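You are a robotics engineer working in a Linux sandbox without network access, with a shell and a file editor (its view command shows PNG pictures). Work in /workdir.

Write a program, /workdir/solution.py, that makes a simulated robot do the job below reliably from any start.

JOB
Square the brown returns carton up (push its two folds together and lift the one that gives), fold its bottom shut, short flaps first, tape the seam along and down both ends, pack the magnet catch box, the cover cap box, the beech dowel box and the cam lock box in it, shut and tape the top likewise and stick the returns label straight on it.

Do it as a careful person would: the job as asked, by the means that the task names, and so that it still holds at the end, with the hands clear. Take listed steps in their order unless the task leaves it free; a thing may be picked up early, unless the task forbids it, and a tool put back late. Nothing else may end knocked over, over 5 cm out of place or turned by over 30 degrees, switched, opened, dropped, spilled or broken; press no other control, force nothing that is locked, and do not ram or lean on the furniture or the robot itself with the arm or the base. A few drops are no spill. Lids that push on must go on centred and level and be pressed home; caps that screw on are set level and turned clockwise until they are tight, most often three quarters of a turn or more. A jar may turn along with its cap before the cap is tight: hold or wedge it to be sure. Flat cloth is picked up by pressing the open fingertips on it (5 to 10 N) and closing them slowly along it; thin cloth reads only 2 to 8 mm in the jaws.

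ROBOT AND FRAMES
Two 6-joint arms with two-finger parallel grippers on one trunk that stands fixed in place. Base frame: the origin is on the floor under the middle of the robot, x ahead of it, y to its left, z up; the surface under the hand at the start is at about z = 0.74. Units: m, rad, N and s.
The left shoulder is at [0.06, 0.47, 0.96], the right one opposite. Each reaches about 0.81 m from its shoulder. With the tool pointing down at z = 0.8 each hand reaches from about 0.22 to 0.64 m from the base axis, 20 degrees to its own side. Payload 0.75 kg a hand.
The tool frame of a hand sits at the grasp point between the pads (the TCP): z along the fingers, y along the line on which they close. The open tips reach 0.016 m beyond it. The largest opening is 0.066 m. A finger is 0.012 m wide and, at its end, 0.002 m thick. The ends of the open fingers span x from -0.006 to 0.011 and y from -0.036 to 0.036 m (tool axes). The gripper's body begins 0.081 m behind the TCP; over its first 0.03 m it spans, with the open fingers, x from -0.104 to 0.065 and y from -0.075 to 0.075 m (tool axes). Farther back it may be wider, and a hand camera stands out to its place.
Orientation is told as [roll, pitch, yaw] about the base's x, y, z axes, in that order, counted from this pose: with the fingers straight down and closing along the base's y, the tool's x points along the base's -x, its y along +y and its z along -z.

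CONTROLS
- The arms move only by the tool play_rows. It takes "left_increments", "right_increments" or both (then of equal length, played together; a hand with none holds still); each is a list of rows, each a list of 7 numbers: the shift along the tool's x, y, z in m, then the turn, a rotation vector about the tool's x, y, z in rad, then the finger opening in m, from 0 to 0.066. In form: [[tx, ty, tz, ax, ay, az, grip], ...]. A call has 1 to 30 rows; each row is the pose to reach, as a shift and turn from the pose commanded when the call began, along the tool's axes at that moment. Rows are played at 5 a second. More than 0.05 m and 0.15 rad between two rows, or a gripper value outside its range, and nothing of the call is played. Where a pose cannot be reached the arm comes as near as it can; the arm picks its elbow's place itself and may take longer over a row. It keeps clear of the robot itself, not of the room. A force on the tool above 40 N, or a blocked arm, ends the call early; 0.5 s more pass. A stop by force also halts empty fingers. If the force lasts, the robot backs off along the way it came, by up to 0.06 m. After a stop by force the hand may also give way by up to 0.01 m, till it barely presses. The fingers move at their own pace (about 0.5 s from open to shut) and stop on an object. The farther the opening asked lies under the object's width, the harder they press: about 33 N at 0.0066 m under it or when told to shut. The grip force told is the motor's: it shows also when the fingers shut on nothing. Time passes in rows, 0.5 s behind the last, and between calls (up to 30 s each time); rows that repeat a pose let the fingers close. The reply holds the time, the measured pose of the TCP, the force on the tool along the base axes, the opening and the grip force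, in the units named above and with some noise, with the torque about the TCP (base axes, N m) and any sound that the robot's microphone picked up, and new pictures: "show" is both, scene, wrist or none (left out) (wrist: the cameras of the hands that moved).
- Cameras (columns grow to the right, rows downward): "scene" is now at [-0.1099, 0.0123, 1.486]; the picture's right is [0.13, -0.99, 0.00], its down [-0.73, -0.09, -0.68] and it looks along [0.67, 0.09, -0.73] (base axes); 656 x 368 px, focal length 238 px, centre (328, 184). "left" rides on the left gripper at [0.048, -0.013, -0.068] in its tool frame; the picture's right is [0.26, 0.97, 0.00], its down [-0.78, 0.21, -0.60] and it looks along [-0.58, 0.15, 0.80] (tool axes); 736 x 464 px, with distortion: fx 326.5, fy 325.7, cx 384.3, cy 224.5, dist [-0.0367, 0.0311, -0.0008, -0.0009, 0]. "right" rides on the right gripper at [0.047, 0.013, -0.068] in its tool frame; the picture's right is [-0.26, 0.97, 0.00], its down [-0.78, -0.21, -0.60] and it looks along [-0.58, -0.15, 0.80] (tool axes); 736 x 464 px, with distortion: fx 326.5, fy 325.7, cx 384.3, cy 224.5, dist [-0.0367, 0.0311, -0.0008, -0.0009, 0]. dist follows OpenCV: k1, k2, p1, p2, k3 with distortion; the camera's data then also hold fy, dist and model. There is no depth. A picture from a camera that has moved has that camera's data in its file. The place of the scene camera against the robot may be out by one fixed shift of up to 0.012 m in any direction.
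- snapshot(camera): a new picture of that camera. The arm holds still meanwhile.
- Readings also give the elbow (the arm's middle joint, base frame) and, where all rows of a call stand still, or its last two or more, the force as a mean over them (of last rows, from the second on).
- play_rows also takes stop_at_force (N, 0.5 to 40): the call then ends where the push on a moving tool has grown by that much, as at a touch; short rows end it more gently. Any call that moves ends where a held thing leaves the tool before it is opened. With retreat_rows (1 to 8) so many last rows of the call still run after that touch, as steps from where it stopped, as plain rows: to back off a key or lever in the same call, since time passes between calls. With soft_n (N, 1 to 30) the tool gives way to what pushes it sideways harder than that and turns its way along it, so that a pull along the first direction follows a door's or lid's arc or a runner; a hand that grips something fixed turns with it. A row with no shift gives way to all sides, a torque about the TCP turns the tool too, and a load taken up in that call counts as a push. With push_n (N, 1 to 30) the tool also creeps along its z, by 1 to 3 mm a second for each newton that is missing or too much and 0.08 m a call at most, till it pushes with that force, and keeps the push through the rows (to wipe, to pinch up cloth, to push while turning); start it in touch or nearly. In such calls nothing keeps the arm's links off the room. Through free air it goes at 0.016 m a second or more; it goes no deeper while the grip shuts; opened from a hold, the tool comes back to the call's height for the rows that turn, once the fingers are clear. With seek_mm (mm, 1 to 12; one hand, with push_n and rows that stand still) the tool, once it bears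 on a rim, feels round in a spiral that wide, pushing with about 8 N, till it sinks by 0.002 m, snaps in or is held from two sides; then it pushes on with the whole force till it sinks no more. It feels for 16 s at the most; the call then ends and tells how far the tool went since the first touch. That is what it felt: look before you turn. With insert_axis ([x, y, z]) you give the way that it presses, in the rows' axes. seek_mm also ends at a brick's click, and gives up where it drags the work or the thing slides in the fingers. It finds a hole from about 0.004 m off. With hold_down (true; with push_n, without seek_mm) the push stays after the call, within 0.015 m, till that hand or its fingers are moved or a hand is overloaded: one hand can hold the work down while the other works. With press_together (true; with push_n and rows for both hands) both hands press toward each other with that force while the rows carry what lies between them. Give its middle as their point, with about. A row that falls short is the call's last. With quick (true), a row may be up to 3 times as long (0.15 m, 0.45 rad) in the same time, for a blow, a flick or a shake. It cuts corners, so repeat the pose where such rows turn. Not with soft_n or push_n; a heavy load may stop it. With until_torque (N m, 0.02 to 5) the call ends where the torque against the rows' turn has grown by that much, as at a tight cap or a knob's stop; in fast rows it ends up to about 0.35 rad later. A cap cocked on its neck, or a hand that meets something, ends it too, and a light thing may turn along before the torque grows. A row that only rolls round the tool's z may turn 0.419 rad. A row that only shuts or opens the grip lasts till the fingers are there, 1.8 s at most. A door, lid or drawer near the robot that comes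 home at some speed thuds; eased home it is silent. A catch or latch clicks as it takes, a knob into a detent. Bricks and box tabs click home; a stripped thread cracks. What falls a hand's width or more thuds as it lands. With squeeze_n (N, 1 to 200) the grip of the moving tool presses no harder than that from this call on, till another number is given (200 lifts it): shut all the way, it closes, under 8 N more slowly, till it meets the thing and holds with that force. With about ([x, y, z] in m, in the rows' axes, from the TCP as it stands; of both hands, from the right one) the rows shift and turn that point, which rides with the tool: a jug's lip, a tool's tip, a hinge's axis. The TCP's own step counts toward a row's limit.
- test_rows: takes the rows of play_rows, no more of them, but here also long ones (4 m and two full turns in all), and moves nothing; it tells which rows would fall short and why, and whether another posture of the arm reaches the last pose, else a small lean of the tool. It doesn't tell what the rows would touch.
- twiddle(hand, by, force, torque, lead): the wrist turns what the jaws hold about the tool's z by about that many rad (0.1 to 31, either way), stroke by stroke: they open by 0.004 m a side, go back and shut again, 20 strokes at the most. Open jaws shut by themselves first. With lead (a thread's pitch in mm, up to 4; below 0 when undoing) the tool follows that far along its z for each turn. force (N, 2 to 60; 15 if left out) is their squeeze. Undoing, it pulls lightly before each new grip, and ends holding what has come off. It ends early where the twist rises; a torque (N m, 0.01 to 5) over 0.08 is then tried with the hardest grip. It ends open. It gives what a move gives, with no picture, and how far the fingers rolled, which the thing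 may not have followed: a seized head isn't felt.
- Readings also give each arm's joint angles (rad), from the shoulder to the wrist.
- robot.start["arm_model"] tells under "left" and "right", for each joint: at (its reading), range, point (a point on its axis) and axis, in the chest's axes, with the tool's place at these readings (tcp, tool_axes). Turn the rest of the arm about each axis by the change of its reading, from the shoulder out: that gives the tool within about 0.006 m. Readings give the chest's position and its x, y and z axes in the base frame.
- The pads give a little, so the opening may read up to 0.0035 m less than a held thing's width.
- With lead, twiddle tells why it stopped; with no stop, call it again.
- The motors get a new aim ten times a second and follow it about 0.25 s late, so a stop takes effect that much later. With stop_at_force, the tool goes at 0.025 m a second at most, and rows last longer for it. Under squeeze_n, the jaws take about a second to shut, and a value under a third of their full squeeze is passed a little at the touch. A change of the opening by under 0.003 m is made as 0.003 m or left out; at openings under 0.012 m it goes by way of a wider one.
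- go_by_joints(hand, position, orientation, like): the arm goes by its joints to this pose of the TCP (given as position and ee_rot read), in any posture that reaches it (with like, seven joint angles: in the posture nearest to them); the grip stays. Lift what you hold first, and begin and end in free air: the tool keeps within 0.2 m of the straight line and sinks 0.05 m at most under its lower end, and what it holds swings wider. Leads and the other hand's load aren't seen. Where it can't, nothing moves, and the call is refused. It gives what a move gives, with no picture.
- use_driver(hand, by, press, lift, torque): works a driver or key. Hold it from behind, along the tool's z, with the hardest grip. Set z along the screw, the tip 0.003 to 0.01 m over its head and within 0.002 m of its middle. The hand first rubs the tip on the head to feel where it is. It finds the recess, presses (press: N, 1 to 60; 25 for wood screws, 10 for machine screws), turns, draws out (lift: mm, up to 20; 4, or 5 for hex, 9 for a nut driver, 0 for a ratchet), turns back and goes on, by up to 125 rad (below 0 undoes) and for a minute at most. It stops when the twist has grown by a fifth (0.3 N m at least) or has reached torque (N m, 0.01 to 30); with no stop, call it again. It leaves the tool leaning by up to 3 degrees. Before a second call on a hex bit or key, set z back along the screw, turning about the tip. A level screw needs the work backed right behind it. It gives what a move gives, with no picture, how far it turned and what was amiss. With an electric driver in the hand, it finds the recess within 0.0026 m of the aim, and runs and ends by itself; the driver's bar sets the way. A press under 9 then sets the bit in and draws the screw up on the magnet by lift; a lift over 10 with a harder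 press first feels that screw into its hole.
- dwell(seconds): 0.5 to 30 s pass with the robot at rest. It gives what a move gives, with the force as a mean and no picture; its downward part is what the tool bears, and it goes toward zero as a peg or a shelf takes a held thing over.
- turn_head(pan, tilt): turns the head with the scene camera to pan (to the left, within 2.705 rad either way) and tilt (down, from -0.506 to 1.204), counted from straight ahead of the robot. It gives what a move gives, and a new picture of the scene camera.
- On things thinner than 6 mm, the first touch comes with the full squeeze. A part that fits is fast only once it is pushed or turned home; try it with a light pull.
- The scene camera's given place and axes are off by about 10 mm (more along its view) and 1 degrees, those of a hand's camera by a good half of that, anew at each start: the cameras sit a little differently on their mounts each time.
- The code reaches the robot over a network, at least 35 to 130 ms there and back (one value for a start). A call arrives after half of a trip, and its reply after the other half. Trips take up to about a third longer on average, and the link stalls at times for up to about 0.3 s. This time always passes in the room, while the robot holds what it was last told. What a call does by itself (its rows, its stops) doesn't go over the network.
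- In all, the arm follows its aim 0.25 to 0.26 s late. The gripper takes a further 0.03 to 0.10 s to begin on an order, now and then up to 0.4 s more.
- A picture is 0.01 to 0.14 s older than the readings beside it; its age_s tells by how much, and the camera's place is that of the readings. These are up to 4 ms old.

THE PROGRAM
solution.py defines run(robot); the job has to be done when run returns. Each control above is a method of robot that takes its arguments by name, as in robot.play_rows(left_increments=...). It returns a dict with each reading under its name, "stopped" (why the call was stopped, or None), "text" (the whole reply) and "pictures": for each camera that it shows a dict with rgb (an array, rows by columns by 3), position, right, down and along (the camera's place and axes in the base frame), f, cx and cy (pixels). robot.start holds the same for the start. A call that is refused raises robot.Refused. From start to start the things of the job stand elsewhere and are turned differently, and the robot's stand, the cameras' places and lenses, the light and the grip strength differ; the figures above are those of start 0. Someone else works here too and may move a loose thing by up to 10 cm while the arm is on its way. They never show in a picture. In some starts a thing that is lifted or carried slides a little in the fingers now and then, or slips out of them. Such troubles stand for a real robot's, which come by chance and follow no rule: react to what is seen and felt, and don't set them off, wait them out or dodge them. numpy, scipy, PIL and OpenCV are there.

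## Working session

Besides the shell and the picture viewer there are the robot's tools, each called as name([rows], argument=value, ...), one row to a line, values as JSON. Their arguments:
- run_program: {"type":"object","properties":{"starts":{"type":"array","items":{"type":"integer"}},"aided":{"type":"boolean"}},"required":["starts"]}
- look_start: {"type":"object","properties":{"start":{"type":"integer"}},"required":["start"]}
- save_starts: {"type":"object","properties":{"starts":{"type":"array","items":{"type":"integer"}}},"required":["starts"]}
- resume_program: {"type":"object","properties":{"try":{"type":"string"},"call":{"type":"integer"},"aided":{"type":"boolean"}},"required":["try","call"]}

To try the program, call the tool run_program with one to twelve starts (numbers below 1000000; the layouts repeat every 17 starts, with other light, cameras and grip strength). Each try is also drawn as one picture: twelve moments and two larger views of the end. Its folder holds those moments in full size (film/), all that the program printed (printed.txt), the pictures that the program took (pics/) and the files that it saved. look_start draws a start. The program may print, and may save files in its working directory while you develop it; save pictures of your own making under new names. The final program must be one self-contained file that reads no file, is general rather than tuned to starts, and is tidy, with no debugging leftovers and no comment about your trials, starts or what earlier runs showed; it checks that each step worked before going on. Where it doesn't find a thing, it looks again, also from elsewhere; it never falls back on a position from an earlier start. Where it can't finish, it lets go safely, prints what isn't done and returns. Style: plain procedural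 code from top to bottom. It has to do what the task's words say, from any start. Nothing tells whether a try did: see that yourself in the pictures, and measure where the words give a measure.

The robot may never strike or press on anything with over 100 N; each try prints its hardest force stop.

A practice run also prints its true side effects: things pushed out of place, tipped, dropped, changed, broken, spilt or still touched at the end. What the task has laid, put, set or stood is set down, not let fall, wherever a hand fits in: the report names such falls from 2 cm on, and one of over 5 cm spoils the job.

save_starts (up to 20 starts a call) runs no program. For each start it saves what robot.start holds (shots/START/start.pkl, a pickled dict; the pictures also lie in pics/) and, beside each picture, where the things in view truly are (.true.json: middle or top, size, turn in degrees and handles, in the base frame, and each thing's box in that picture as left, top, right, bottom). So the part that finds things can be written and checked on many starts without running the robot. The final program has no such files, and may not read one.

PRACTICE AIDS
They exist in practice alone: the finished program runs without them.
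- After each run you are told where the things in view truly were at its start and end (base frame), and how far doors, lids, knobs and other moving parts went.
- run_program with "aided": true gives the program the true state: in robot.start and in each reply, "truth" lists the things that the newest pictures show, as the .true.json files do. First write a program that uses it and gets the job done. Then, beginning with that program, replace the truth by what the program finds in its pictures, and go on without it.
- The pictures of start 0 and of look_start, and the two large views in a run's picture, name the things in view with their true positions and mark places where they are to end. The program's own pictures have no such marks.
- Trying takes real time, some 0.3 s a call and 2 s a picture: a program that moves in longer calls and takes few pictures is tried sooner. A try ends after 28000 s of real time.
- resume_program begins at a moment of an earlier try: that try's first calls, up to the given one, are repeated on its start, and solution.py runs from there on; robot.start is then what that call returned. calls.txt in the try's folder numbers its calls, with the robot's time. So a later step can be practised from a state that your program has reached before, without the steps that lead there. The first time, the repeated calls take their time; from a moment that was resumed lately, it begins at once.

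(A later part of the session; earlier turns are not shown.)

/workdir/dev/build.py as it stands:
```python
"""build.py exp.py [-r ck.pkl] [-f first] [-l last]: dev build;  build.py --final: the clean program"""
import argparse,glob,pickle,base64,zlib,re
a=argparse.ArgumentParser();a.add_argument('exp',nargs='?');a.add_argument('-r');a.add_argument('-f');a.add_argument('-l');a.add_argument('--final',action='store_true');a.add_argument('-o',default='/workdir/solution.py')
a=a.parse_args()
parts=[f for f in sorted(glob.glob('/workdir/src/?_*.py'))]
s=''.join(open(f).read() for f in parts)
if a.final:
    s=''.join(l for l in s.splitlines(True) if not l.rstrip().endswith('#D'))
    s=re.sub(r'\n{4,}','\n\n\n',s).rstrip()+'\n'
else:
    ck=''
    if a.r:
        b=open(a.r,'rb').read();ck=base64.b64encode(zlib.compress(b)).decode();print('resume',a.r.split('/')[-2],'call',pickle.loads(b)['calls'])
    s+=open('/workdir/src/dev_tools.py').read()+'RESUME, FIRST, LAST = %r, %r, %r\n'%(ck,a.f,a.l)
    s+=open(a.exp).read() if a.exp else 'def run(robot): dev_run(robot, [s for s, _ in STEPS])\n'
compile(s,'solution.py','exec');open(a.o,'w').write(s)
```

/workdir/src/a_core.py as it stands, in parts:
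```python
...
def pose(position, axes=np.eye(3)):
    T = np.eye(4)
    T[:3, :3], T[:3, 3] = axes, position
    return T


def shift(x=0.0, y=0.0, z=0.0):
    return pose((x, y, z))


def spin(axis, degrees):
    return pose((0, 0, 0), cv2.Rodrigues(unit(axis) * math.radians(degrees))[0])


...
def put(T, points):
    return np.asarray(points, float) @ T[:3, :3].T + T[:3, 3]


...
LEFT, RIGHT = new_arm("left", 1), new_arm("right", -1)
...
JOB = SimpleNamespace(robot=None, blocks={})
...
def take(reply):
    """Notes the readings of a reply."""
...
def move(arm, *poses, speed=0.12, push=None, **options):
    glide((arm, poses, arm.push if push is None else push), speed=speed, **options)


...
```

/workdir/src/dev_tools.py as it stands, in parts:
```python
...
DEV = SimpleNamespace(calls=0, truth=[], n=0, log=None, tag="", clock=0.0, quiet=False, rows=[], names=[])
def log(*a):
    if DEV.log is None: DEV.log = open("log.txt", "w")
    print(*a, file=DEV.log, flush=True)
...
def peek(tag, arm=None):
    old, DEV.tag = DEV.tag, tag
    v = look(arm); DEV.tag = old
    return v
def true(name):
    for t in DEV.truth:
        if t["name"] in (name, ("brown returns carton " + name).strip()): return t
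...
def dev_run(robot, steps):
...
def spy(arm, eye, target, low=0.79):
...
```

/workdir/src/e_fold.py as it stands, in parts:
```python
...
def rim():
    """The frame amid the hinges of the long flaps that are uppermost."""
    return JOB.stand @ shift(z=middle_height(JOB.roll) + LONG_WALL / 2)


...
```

```bash
cd /workdir && dev/lg 043 to_wall 130 | sed 's/ z\[.*phi/ phi/'; python3 dev/mont.py runs/043_start3/v*r_{on,edge,top}.pkl runs/043_start3/v*s_top.pkl -c 2 -s 1
```

```text
== to_wall call 194 t=0 real 0
0.1866901413231999 [ 0.68237956 -0.07791144  1.95320966 -0.13186302 -0.14243675  2.94437883]
    refused [ 0.7 -0.1  2.  -0.1 -0.1  2.9]
    196 r p[0.505 -0.333 1.044] e[0.1 -0.1 -5.0] r[0.0 0.8 -0.1] f[2 1 -1] w21.6 q[0.3 -0.1 1.9 -0.0 0.6 1.4]
    refused [ 0.7 -0.1  2.  -0.1 -0.1  2.9]
    198 r p[0.504 -0.233 1.079] e[-1.1 -1.5 0.3] r[0.3 0.4 -0.2] f[-1 -1 0] w21.6 q[0.5 -0.1 1.9 -0.1 0.3 2.2]
    199 r p[0.468 -0.126 1.139] e[-1.0 -0.6 0.1] r[-0.1 0.2 -0.1] f[0 -0 -1] w21.6 q[0.7 -0.1 2.0 -0.1 -0.1 2.9]
    200 r p[0.468 -0.125 1.051] e[-1.6 0.3 2.0] r[0.4 0.2 0.4] f[1 0 0] w21.6 q[0.7 0.0 2.1 -0.1 -0.4 2.9]
    201 r p[0.469 -0.125 1.052] e[-0.2 0.2 3.0] r[0.4 -0.2 -0.3] f[-6 -5 -4] w21.6 q[0.7 0.1 2.1 -0.0 -0.5 2.8]
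    202 r p[0.470 -0.126 1.048] e[0.4 -0.6 -0.5] r[-0.2 0.3 -0.4] f[-6 -4 -4] w21.6 q[0.7 0.1 2.1 -0.0 -0.4 2.8]
    203 r p[0.470 -0.125 1.049] e[0.9 0.3 0.6] r[-0.1 0.1 0.0] f[-5 -4 -4] w21.6 q[0.7 0.1 2.1 -0.0 -0.4 2.8]
  v001r_near t=310 
  v002s_near t=310 K[0.389 -0.052 0.867] x[-0.70 0.71 -0.00] phi=87.7 bb=90 fb=90 lb=93 rb=94
== stick call 205 t=310 real 21
    206 r p[0.460 -0.115 1.047] e[0.1 0.1 -1.9] r[0.1 0.4 -0.1] f[5 3 -3] w21.6 q[0.7 0.1 2.1 0.1 -0.5 2.8]
    207 r p[0.457 -0.112 1.048] e[-2.8 3.2 -0.8] r[-1.2 -1.0 0.8] f[3 -2 -4] w21.6 q[0.7 0.1 2.1 0.1 -0.5 2.7]
  v003r_on t=314 
  v004s_on t=314 K[0.389 -0.051 0.867] x[-0.70 0.71 -0.00] phi=87.7 bb=90 fb=90 lb=93 rb=94
    211 r p[0.454 -0.107 1.094] e[-5.4 8.2 -6.5] r[-1.0 0.2 1.1] f[3 -0 -11] w21.6 q[0.7 -0.0 2.0 0.1 -0.3 2.7]
  v005r_edge t=316 
  v006s_edge t=316 K[0.389 -0.051 0.867] x[-0.70 0.71 -0.00] phi=87.7 bb=90 fb=90 lb=93 rb=94
    214 r p[0.455 -0.107 1.093] e[-3.3 6.5 -13.7] r[-1.6 1.0 0.9] f[0 -1 -9] w21.6 q[0.7 -0.0 2.0 0.1 -0.2 2.7]
    215 r p[0.455 -0.107 1.092] e[-0.4 4.0 -18.5] r[-2.1 1.4 0.6] f[1 -1 -9] w21.6 q[0.7 -0.0 2.0 0.2 -0.2 2.6]
    216 r p[0.454 -0.107 1.090] e[3.2 -0.2 -22.0] r[-2.7 1.9 0.3] f[2 -0 -7] w21.6 q[0.8 -0.0 2.0 0.3 -0.2 2.6]
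    217 r p[0.425 -0.078 1.099] e[8.6 -6.5 -13.3] r[-3.9 -1.3 -0.6] f[0 -9 -2] w23.4 q[0.9 -0.0 2.0 0.8 -0.3 2.0]
    !! None heard: rip
  v007r_top t=322 
  v008s_top t=322 K[0.389 -0.051 0.867] x[-0.70 0.71 -0.00] phi=87.8 bb=90 fb=90 lb=93 rb=94
== end call 219 t=322 real 48
```

View /workdir/dev/v.png

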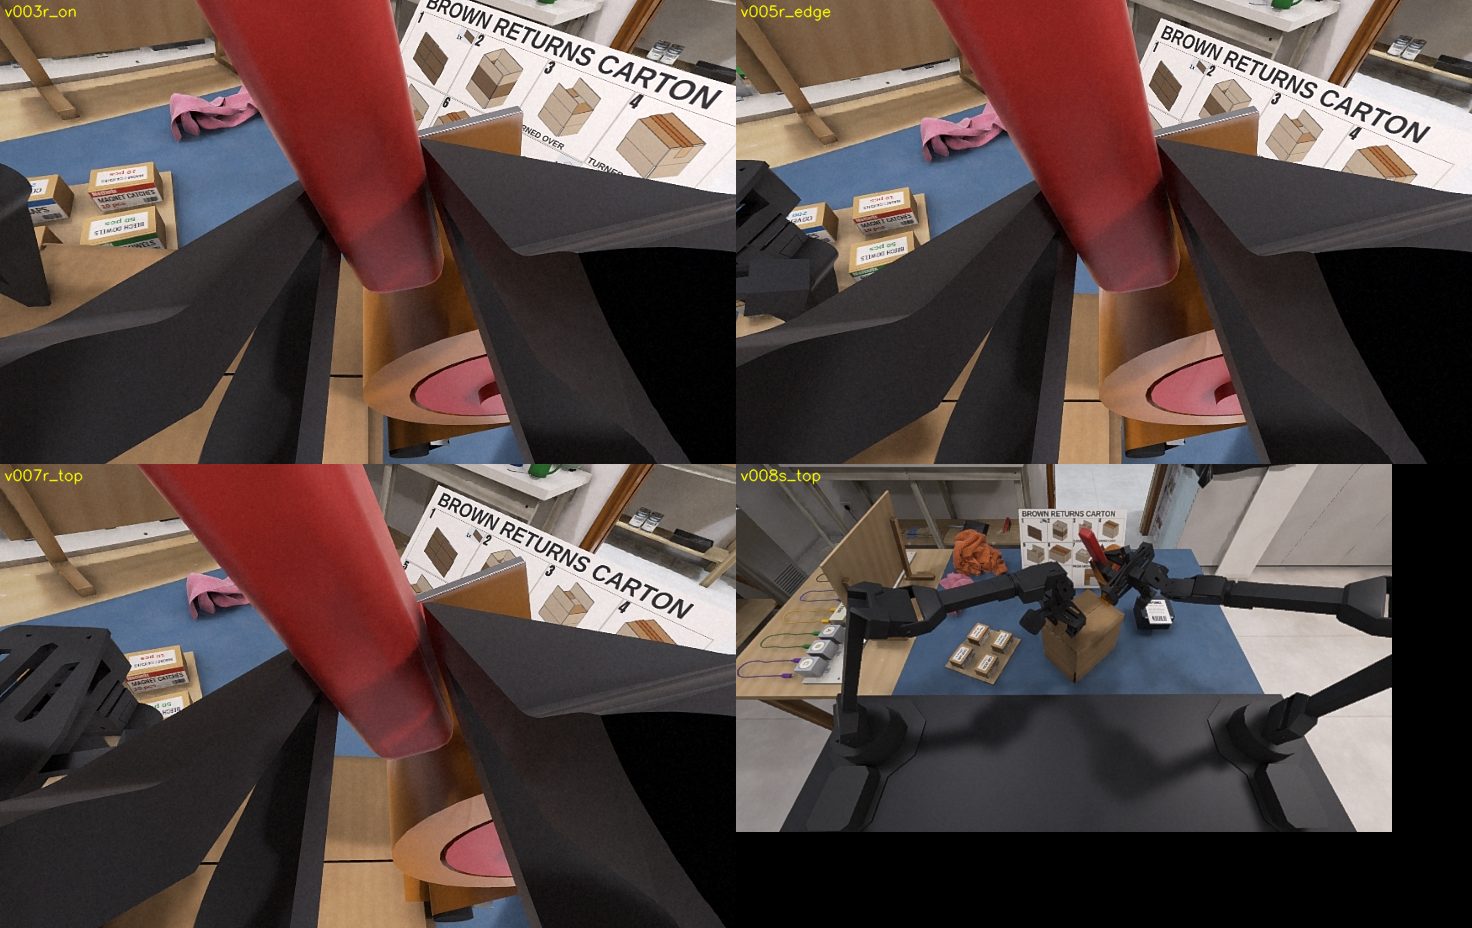

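```bash
cd /workdir && cat > dev/y7.py <<'E'
exec_ = 0
def gun_at(x, z, alpha):
    return rim() @ pose((x, 0, z), np.column_stack([-Z, -X, Y])) @ spin(Z, -alpha) @ JOB.hold
XA, ZT = -0.109, 0.002
def stick():
    t = JOB.stand[:3, 0]; f = 6
    move(RIGHT, gun_at(XA - 0.012, -0.05, -20), speed=0.03); move(RIGHT, *[RIGHT.goal] * 3, push=f * t); take(JOB.robot.dwell(seconds=1))
    for z in (-0.04, -0.03, -0.02, -0.01, 0, 0.01, 0.02, 0.03, 0.04):
        move(RIGHT, gun_at(XA - 0.012, z, -20), speed=0.02, push=(f if z < 0 else 0) * t)
    peek("up", RIGHT)
    move(RIGHT, gun_at(XA + 0.02, 0.035, -20), speed=0.02);  move(RIGHT, gun_at(XA + 0.05, 0.03, -20), speed=0.02); move(RIGHT, gun_at(XA + 0.05, 0.014, -20), speed=0.02)
    move(RIGHT, *[RIGHT.goal] * 3, push=-6 * Z); peek("top", RIGHT); log(true("red tape gun"))
def free():
    move(LEFT, *[LEFT.goal] * 2, push=0 * Z); move(LEFT, shift(0, 0.06, 0.06) @ LEFT.goal, speed=0.05); peek("s")
    spy(LEFT, put(rim(), (-0.02, -0.16, 0.06)), put(rim(), (-0.1, 0, 0))); peek("side", LEFT)
    t = JOB.stand[:3, 0]
    move(RIGHT, gun_at(XA + 0.08, 0.014, -20), speed=0.02); peek("s"); peek("side", LEFT)
    move(RIGHT, gun_at(XA + 0.11, 0.014, -20), speed=0.02); peek("s"); peek("side", LEFT); log([t["name"] for t in DEV.truth])
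def run(robot): dev_run(robot, [calibrate, stick, free])
E
python3 dev/build.py dev/y7.py -r runs/043_start3/ck_stick.pkl; python3 - <<'E'
from PIL import Image
im=Image.open('/workdir/runs/043_start3/film.png');print(im.size)
w,h=im.size
im.crop((0,int(h*0.52),w,h)).save('/workdir/dev/v2.png')
E
```

```text
resume 043_start3 call 205
(1280, 1000)
```

resume_program(try="043_start3", call=205, aided=true)

```text
start 3: the program ran to its end; ended at 346 s after 31 calls; force stops 0; side effects: returns gun is still touched; picture: runs/044_start3/film.png
truly, at the start (base frame, m): brown returns carton middle [0.41, 0.005, 0.742], turned -90.0 degrees; magnet catch box middle [0.447, 0.315, 0.767], turned 159.0 degrees; brown returns carton inside top [0.365, 0.005, 0.818], turned -90.0 degrees; cover cap box middle [0.35, 0.353, 0.767], turned 159.0 degrees; beech dowel box middle [0.412, 0.225, 0.767], turned 159.0 degrees; cam lock box middle [0.315, 0.263, 0.767], turned 159.0 degrees; returns label middle [0.514, -0.335, 0.815], turned -90.0 degrees; returns board middle [0.381, 0.289, 0.744], turned 159.0 degrees; brown returns carton back bottom flap middle [0.321, -0.145, 0.751], turned to 0.0 degrees (shut 90.0, open 0.0); brown returns carton front bottom flap middle [0.321, 0.005, 0.742], turned to 0.0 degrees (shut 90.0, open 0.0); brown returns carton back wall middle [0.41, -0.145, 0.751], turned to 178.0 degrees (shut 90.0, open 0.0); brown returns carton left bottom flap middle [0.325, 0.035, 0.748], turned to 0.0 degrees (shut 90.0, open 0.0); brown returns carton left wall middle [0.41, 0.035, 0.748], turned to 2.0 degrees (shut 90.0, open 0.0); brown returns carton back top flap middle [0.499, -0.145, 0.751], turned to 0.0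 degrees (shut 90.0, open 0.0); brown returns carton front top flap middle [0.499, 0.005, 0.742], turned to 0.0 degrees (shut 90.0, open 0.0); brown returns carton left top flap middle [0.495, 0.035, 0.748], turned to 0.0 degrees (shut 90.0, open 0.0)
truly, at the end (base frame, m): brown returns carton middle [0.333, -0.103, 0.866], turned -46.0 degrees; magnet catch box middle [0.447, 0.315, 0.767], turned 159.0 degrees; brown returns carton inside top [0.388, -0.049, 0.911], turned -46.0 degrees; cover cap box middle [0.35, 0.353, 0.767], turned 159.0 degrees; beech dowel box middle [0.412, 0.225, 0.767], turned 159.0 degrees; cam lock box middle [0.315, 0.263, 0.767], turned 159.0 degrees; returns label middle [0.514, -0.335, 0.815], turned -90.0 degrees; red tape gun middle [0.37, -0.041, 1.08], turned -45.0 degrees; brown returns carton back bottom flap middle [0.419, -0.026, 0.917], turned to 90.4 degrees (shut 90.0, open 0.0); brown returns carton right bottom flap middle [0.439, -0.1, 0.91], turned to 94.1 degrees (shut 90.0, open 0.0); brown returns carton back wall middle [0.446, 0.0, 0.866], turned to 92.1 degrees (shut 90.0, open 0.0); brown returns carton front bottom flap middle [0.36, -0.076, 0.917], turned to 90.4 degrees (shut 90.0, open 0.0); brown returns carton left bottom flap middle [0.341, -0.003, 0.911], turned to 93.0 degrees (shut 90.0, open 0.0); brown returns carton back top flap middle [0.445, -0.001, 0.778], turned to 2.0 degrees (shut 90.0, open 0.0); brown returns carton left wall middle [0.315, 0.025, 0.866], turned to 87.9 degrees (shut 90.0, open 0.0); brown returns carton front top flap middle [0.333, -0.103, 0.778], turned to 0.2 degrees (shut 90.0, open 0.0)
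truly, parts that move: brown returns carton back bottom flap turns from 90 (shut) to 0 (open) degrees: 0 at the start, 0 to 90.5 on the way, 90.4 at the end; brown returns carton front bottom flap turns from 90 (shut) to 0 (open) degrees: 0 at the start, 0 to 90.5 on the way, 90.4 at the end; brown returns carton back wall turns from 90 (shut) to 0 (open) degrees: 178 at the start, 92.1 to 178 on the way, 92.1 at the end; brown returns carton left bottom flap turns from 90 (shut) to 0 (open) degrees: 0 at the start, 0 to 93 on the way, 93 at the end; brown returns carton left wall turns from 90 (shut) to 0 (open) degrees: 2 at the start, 2 to 87.9 on the way, 87.9 at the end; brown returns carton back top flap turns from 90 (shut) to 0 (open) degrees: 0 at the start, 0 to 2 on the way, 2 at the end; brown returns carton front top flap turns from 90 (shut) to 0 (open) degrees: 0 at the start, 0 to 1.1 on the way, 0.2 at the end; brown returns carton left top flap turns from 90 (shut) to 0 (open) degrees: 0 at the start, 0 to 0 on the way, 0 at the end
```

```bash
cd /workdir && dev/lg 044 stick 230 | sed 's/ z\[.*phi/ phi/; s/ q\[.*//'; python3 dev/mont.py runs/044_start3/v*r_top.pkl runs/044_start3/v*l_side.pkl -c 2 -s 1
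```

```text
== stick call 205 t=0 real 0
    206 r p[0.448 -0.109 1.047] e[-11.5 6.0 -2.1] r[-2.3 -1.9 0.3] f[12 2 -5] w21.8
    207 r p[0.442 -0.103 1.046] e[-17.8 12.3 -2.4] r[-2.6 -2.2 1.1] f[10 -3 -6] w22.6
    209 r p[0.439 -0.098 1.058] e[-20.8 16.8 -0.5] r[-2.4 -2.0 1.7] f[6 -4 -11] w22.6
    210 r p[0.436 -0.096 1.069] e[-23.1 18.6 0.3] r[-2.2 -1.9 2.1] f[5 -2 -10] w22.6
    211 r p[0.435 -0.096 1.079] e[-24.0 18.4 0.2] r[-1.8 -1.3 2.1] f[4 -1 -9] w22.6
    212 r p[0.434 -0.095 1.086] e[-25.4 19.5 -2.5] r[-2.0 -1.2 2.3] f[4 -1 -11] w22.6
    213 r p[0.437 -0.100 1.099] e[-22.2 15.2 0.2] r[-1.2 -0.6 1.6] f[2 1 -9] w22.4
    214 r p[0.437 -0.099 1.111] e[-22.1 15.5 2.2] r[-0.8 -0.6 1.4] f[2 -1 -8] w22.0
    215 r p[0.436 -0.097 1.119] e[-23.4 17.6 0.3] r[-0.2 0.4 1.4] f[2 2 -10] w21.6
    216 r p[0.436 -0.097 1.130] e[-23.8 18.0 1.1] r[-0.1 0.3 1.6] f[-0 2 -10] w21.6
    217 r p[0.436 -0.096 1.138] e[-23.7 18.7 -0.3] r[-0.0 0.3 1.7] f[-0 3 -9] w21.6
  v001r_up t=326 
    219 r p[0.413 -0.078 1.135] e[-24.2 14.1 1.4] r[0.1 0.4 1.5] f[2 -0 -2] w21.6
    220 r p[0.390 -0.058 1.131] e[-25.6 12.1 2.1] r[0.2 0.4 1.2] f[-3 -7 -4] w21.6
    221 r p[0.390 -0.056 1.120] e[-26.1 14.5 7.5] r[0.7 0.1 1.1] f[0 0 -1] w21.6
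    222 r p[0.389 -0.054 1.115] e[-27.2 15.9 2.0] r[-0.1 -0.4 1.8] f[0 -0 8] w21.6
    !! None heard: rip
  v002r_top t=334 
{'name': 'red tape gun', 'centre': [0.408, -0.082, 1.081], 'size': [0.307, 0.125, 0.058], 'yaw': -44.0, 'tilt': 90, 'foot_top_z': [0.915, 1.246], 'handles': [[0.373, -0.047, 1.162]]}
== free call 223 t=334 real 44
    224 l p[0.331 0.009 0.919] e[1.2 0.5 -2.2] r[-0.2 -0.1 -0.1] f[-2 5 1] w66.0
    225 l p[0.328 0.070 0.979] e[-1.1 1.4 -1.8] r[0.0 0.3 -0.1] f[6 -9 1] w66.0
  v003s_s t=337 K[0.390 -0.051 0.866] x[-0.70 0.71 0.00] phi=87.9 bb=90 fb=90 lb=93 rb=94
    route 3 -0.017 [ 0.03  -0.015]
    227 l p[0.298 0.115 1.188] e[-0.8 -0.0 1.1] r[-0.0 0.0 0.1] f[3 -5 5] w66.0
    228 l p[0.451 -0.003 1.226] e[0.4 1.6 -0.8] r[0.5 -0.1 -0.1] f[-9 6 -7] w66.0
    229 l p[0.492 -0.040 0.939] e[1.1 0.2 2.3] r[-0.2 -0.3 0.3] f[0 -1 2] w66.0
  v004l_side t=341 
    231 r p[0.372 -0.036 1.114] e[-23.4 13.2 0.9] r[-1.1 -0.9 1.4] f[-1 -7 3] w21.6
    !! None heard: rip
  v005s_s t=344 K[0.389 -0.051 0.866] x[-0.70 0.72 0.00] phi=87.9 bb=90 bt=2 fb=90 lb=93 rb=94
  v006l_side t=344 
    234 r p[0.351 -0.014 1.114] e[-23.1 14.0 1.4] r[-0.9 -1.2 1.5] f[-0 -7 4] w21.6
    !! None heard: rip
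  v007s_s t=346 K[0.389 -0.051 0.866] x[-0.70 0.72 0.00] phi=87.9 bb=90 bt=2 fb=90 lb=93 rb=94
  v008l_side t=346 
['brown returns carton', 'magnet catch box', 'brown returns carton inside', 'cover cap box', 'beech dowel box', 'cam lock box', 'returns label', 'red tape gun', 'brown returns carton back bottom flap', 'brown returns carton right 
== end call 236 t=346 real 74
```

View /workdir/dev/v.png

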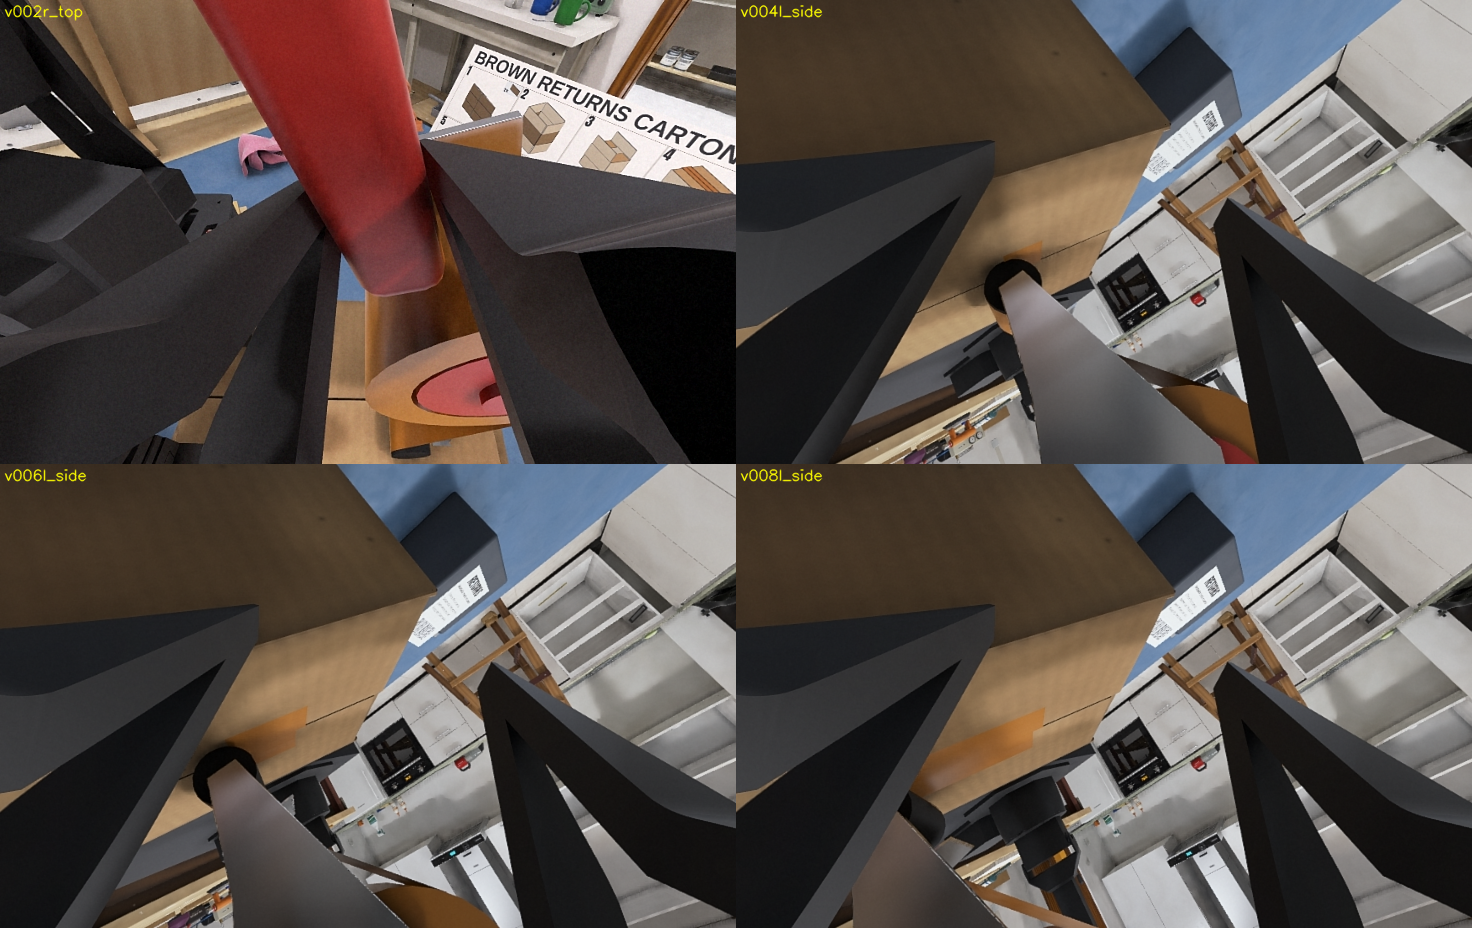

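```bash
cd /workdir; ls src dev runs | head -120; wc -l src/*.py
```

```text
dev:
build.py
camerr.py
ctl.py
e1.py
e2.py
e3.py
e4.py
e5.py
e6.py
err2.py
err3.py
errmodel.py
geo.py
kin.py
kp.py
lay.py
lg
lib.py
lib0.py
m0.png
m1.png
m2.png
mont.py
pnp.py
pnp_0.pkl
pnp_3.pkl
reach.py
t_cal.py
v.png
v2.png
x1.py
x2.py
x3.py
x4.py
x5.py
x6.py
x7.py
x8.py
y1.py
y2.py
y3.py
y4.py
y5.py
y6.py
y7.py

runs:
002_start1
003_start0
004_start0
005_start0
006_start0
007_start0
008_start0
008_start3
009_start0
010_start3
010_start8
011_start3
012_start3
013_start3
014_start3
015_start3
016_start3
017_start3
018_start3
019_start3
020_start3
021_start3
022_start3
023_start3
024_start3
025_start3
026_start3
027_start3
028_start3
029_start3
030_start3
031_start3
032_start3
033_start3
034_start3
035_start3
036_start3
037_start3
038_start3
039_start3
040_start3
041_start3
042_start3
043_start3
044_start3

src:
a_core.py
b_see.py
c_room.py
dev_tools.py
e_fold.py
  323 src/a_core.py
  249 src/b_see.py
  158 src/c_room.py
  115 src/dev_tools.py
  152 src/e_fold.py
  997 total
```

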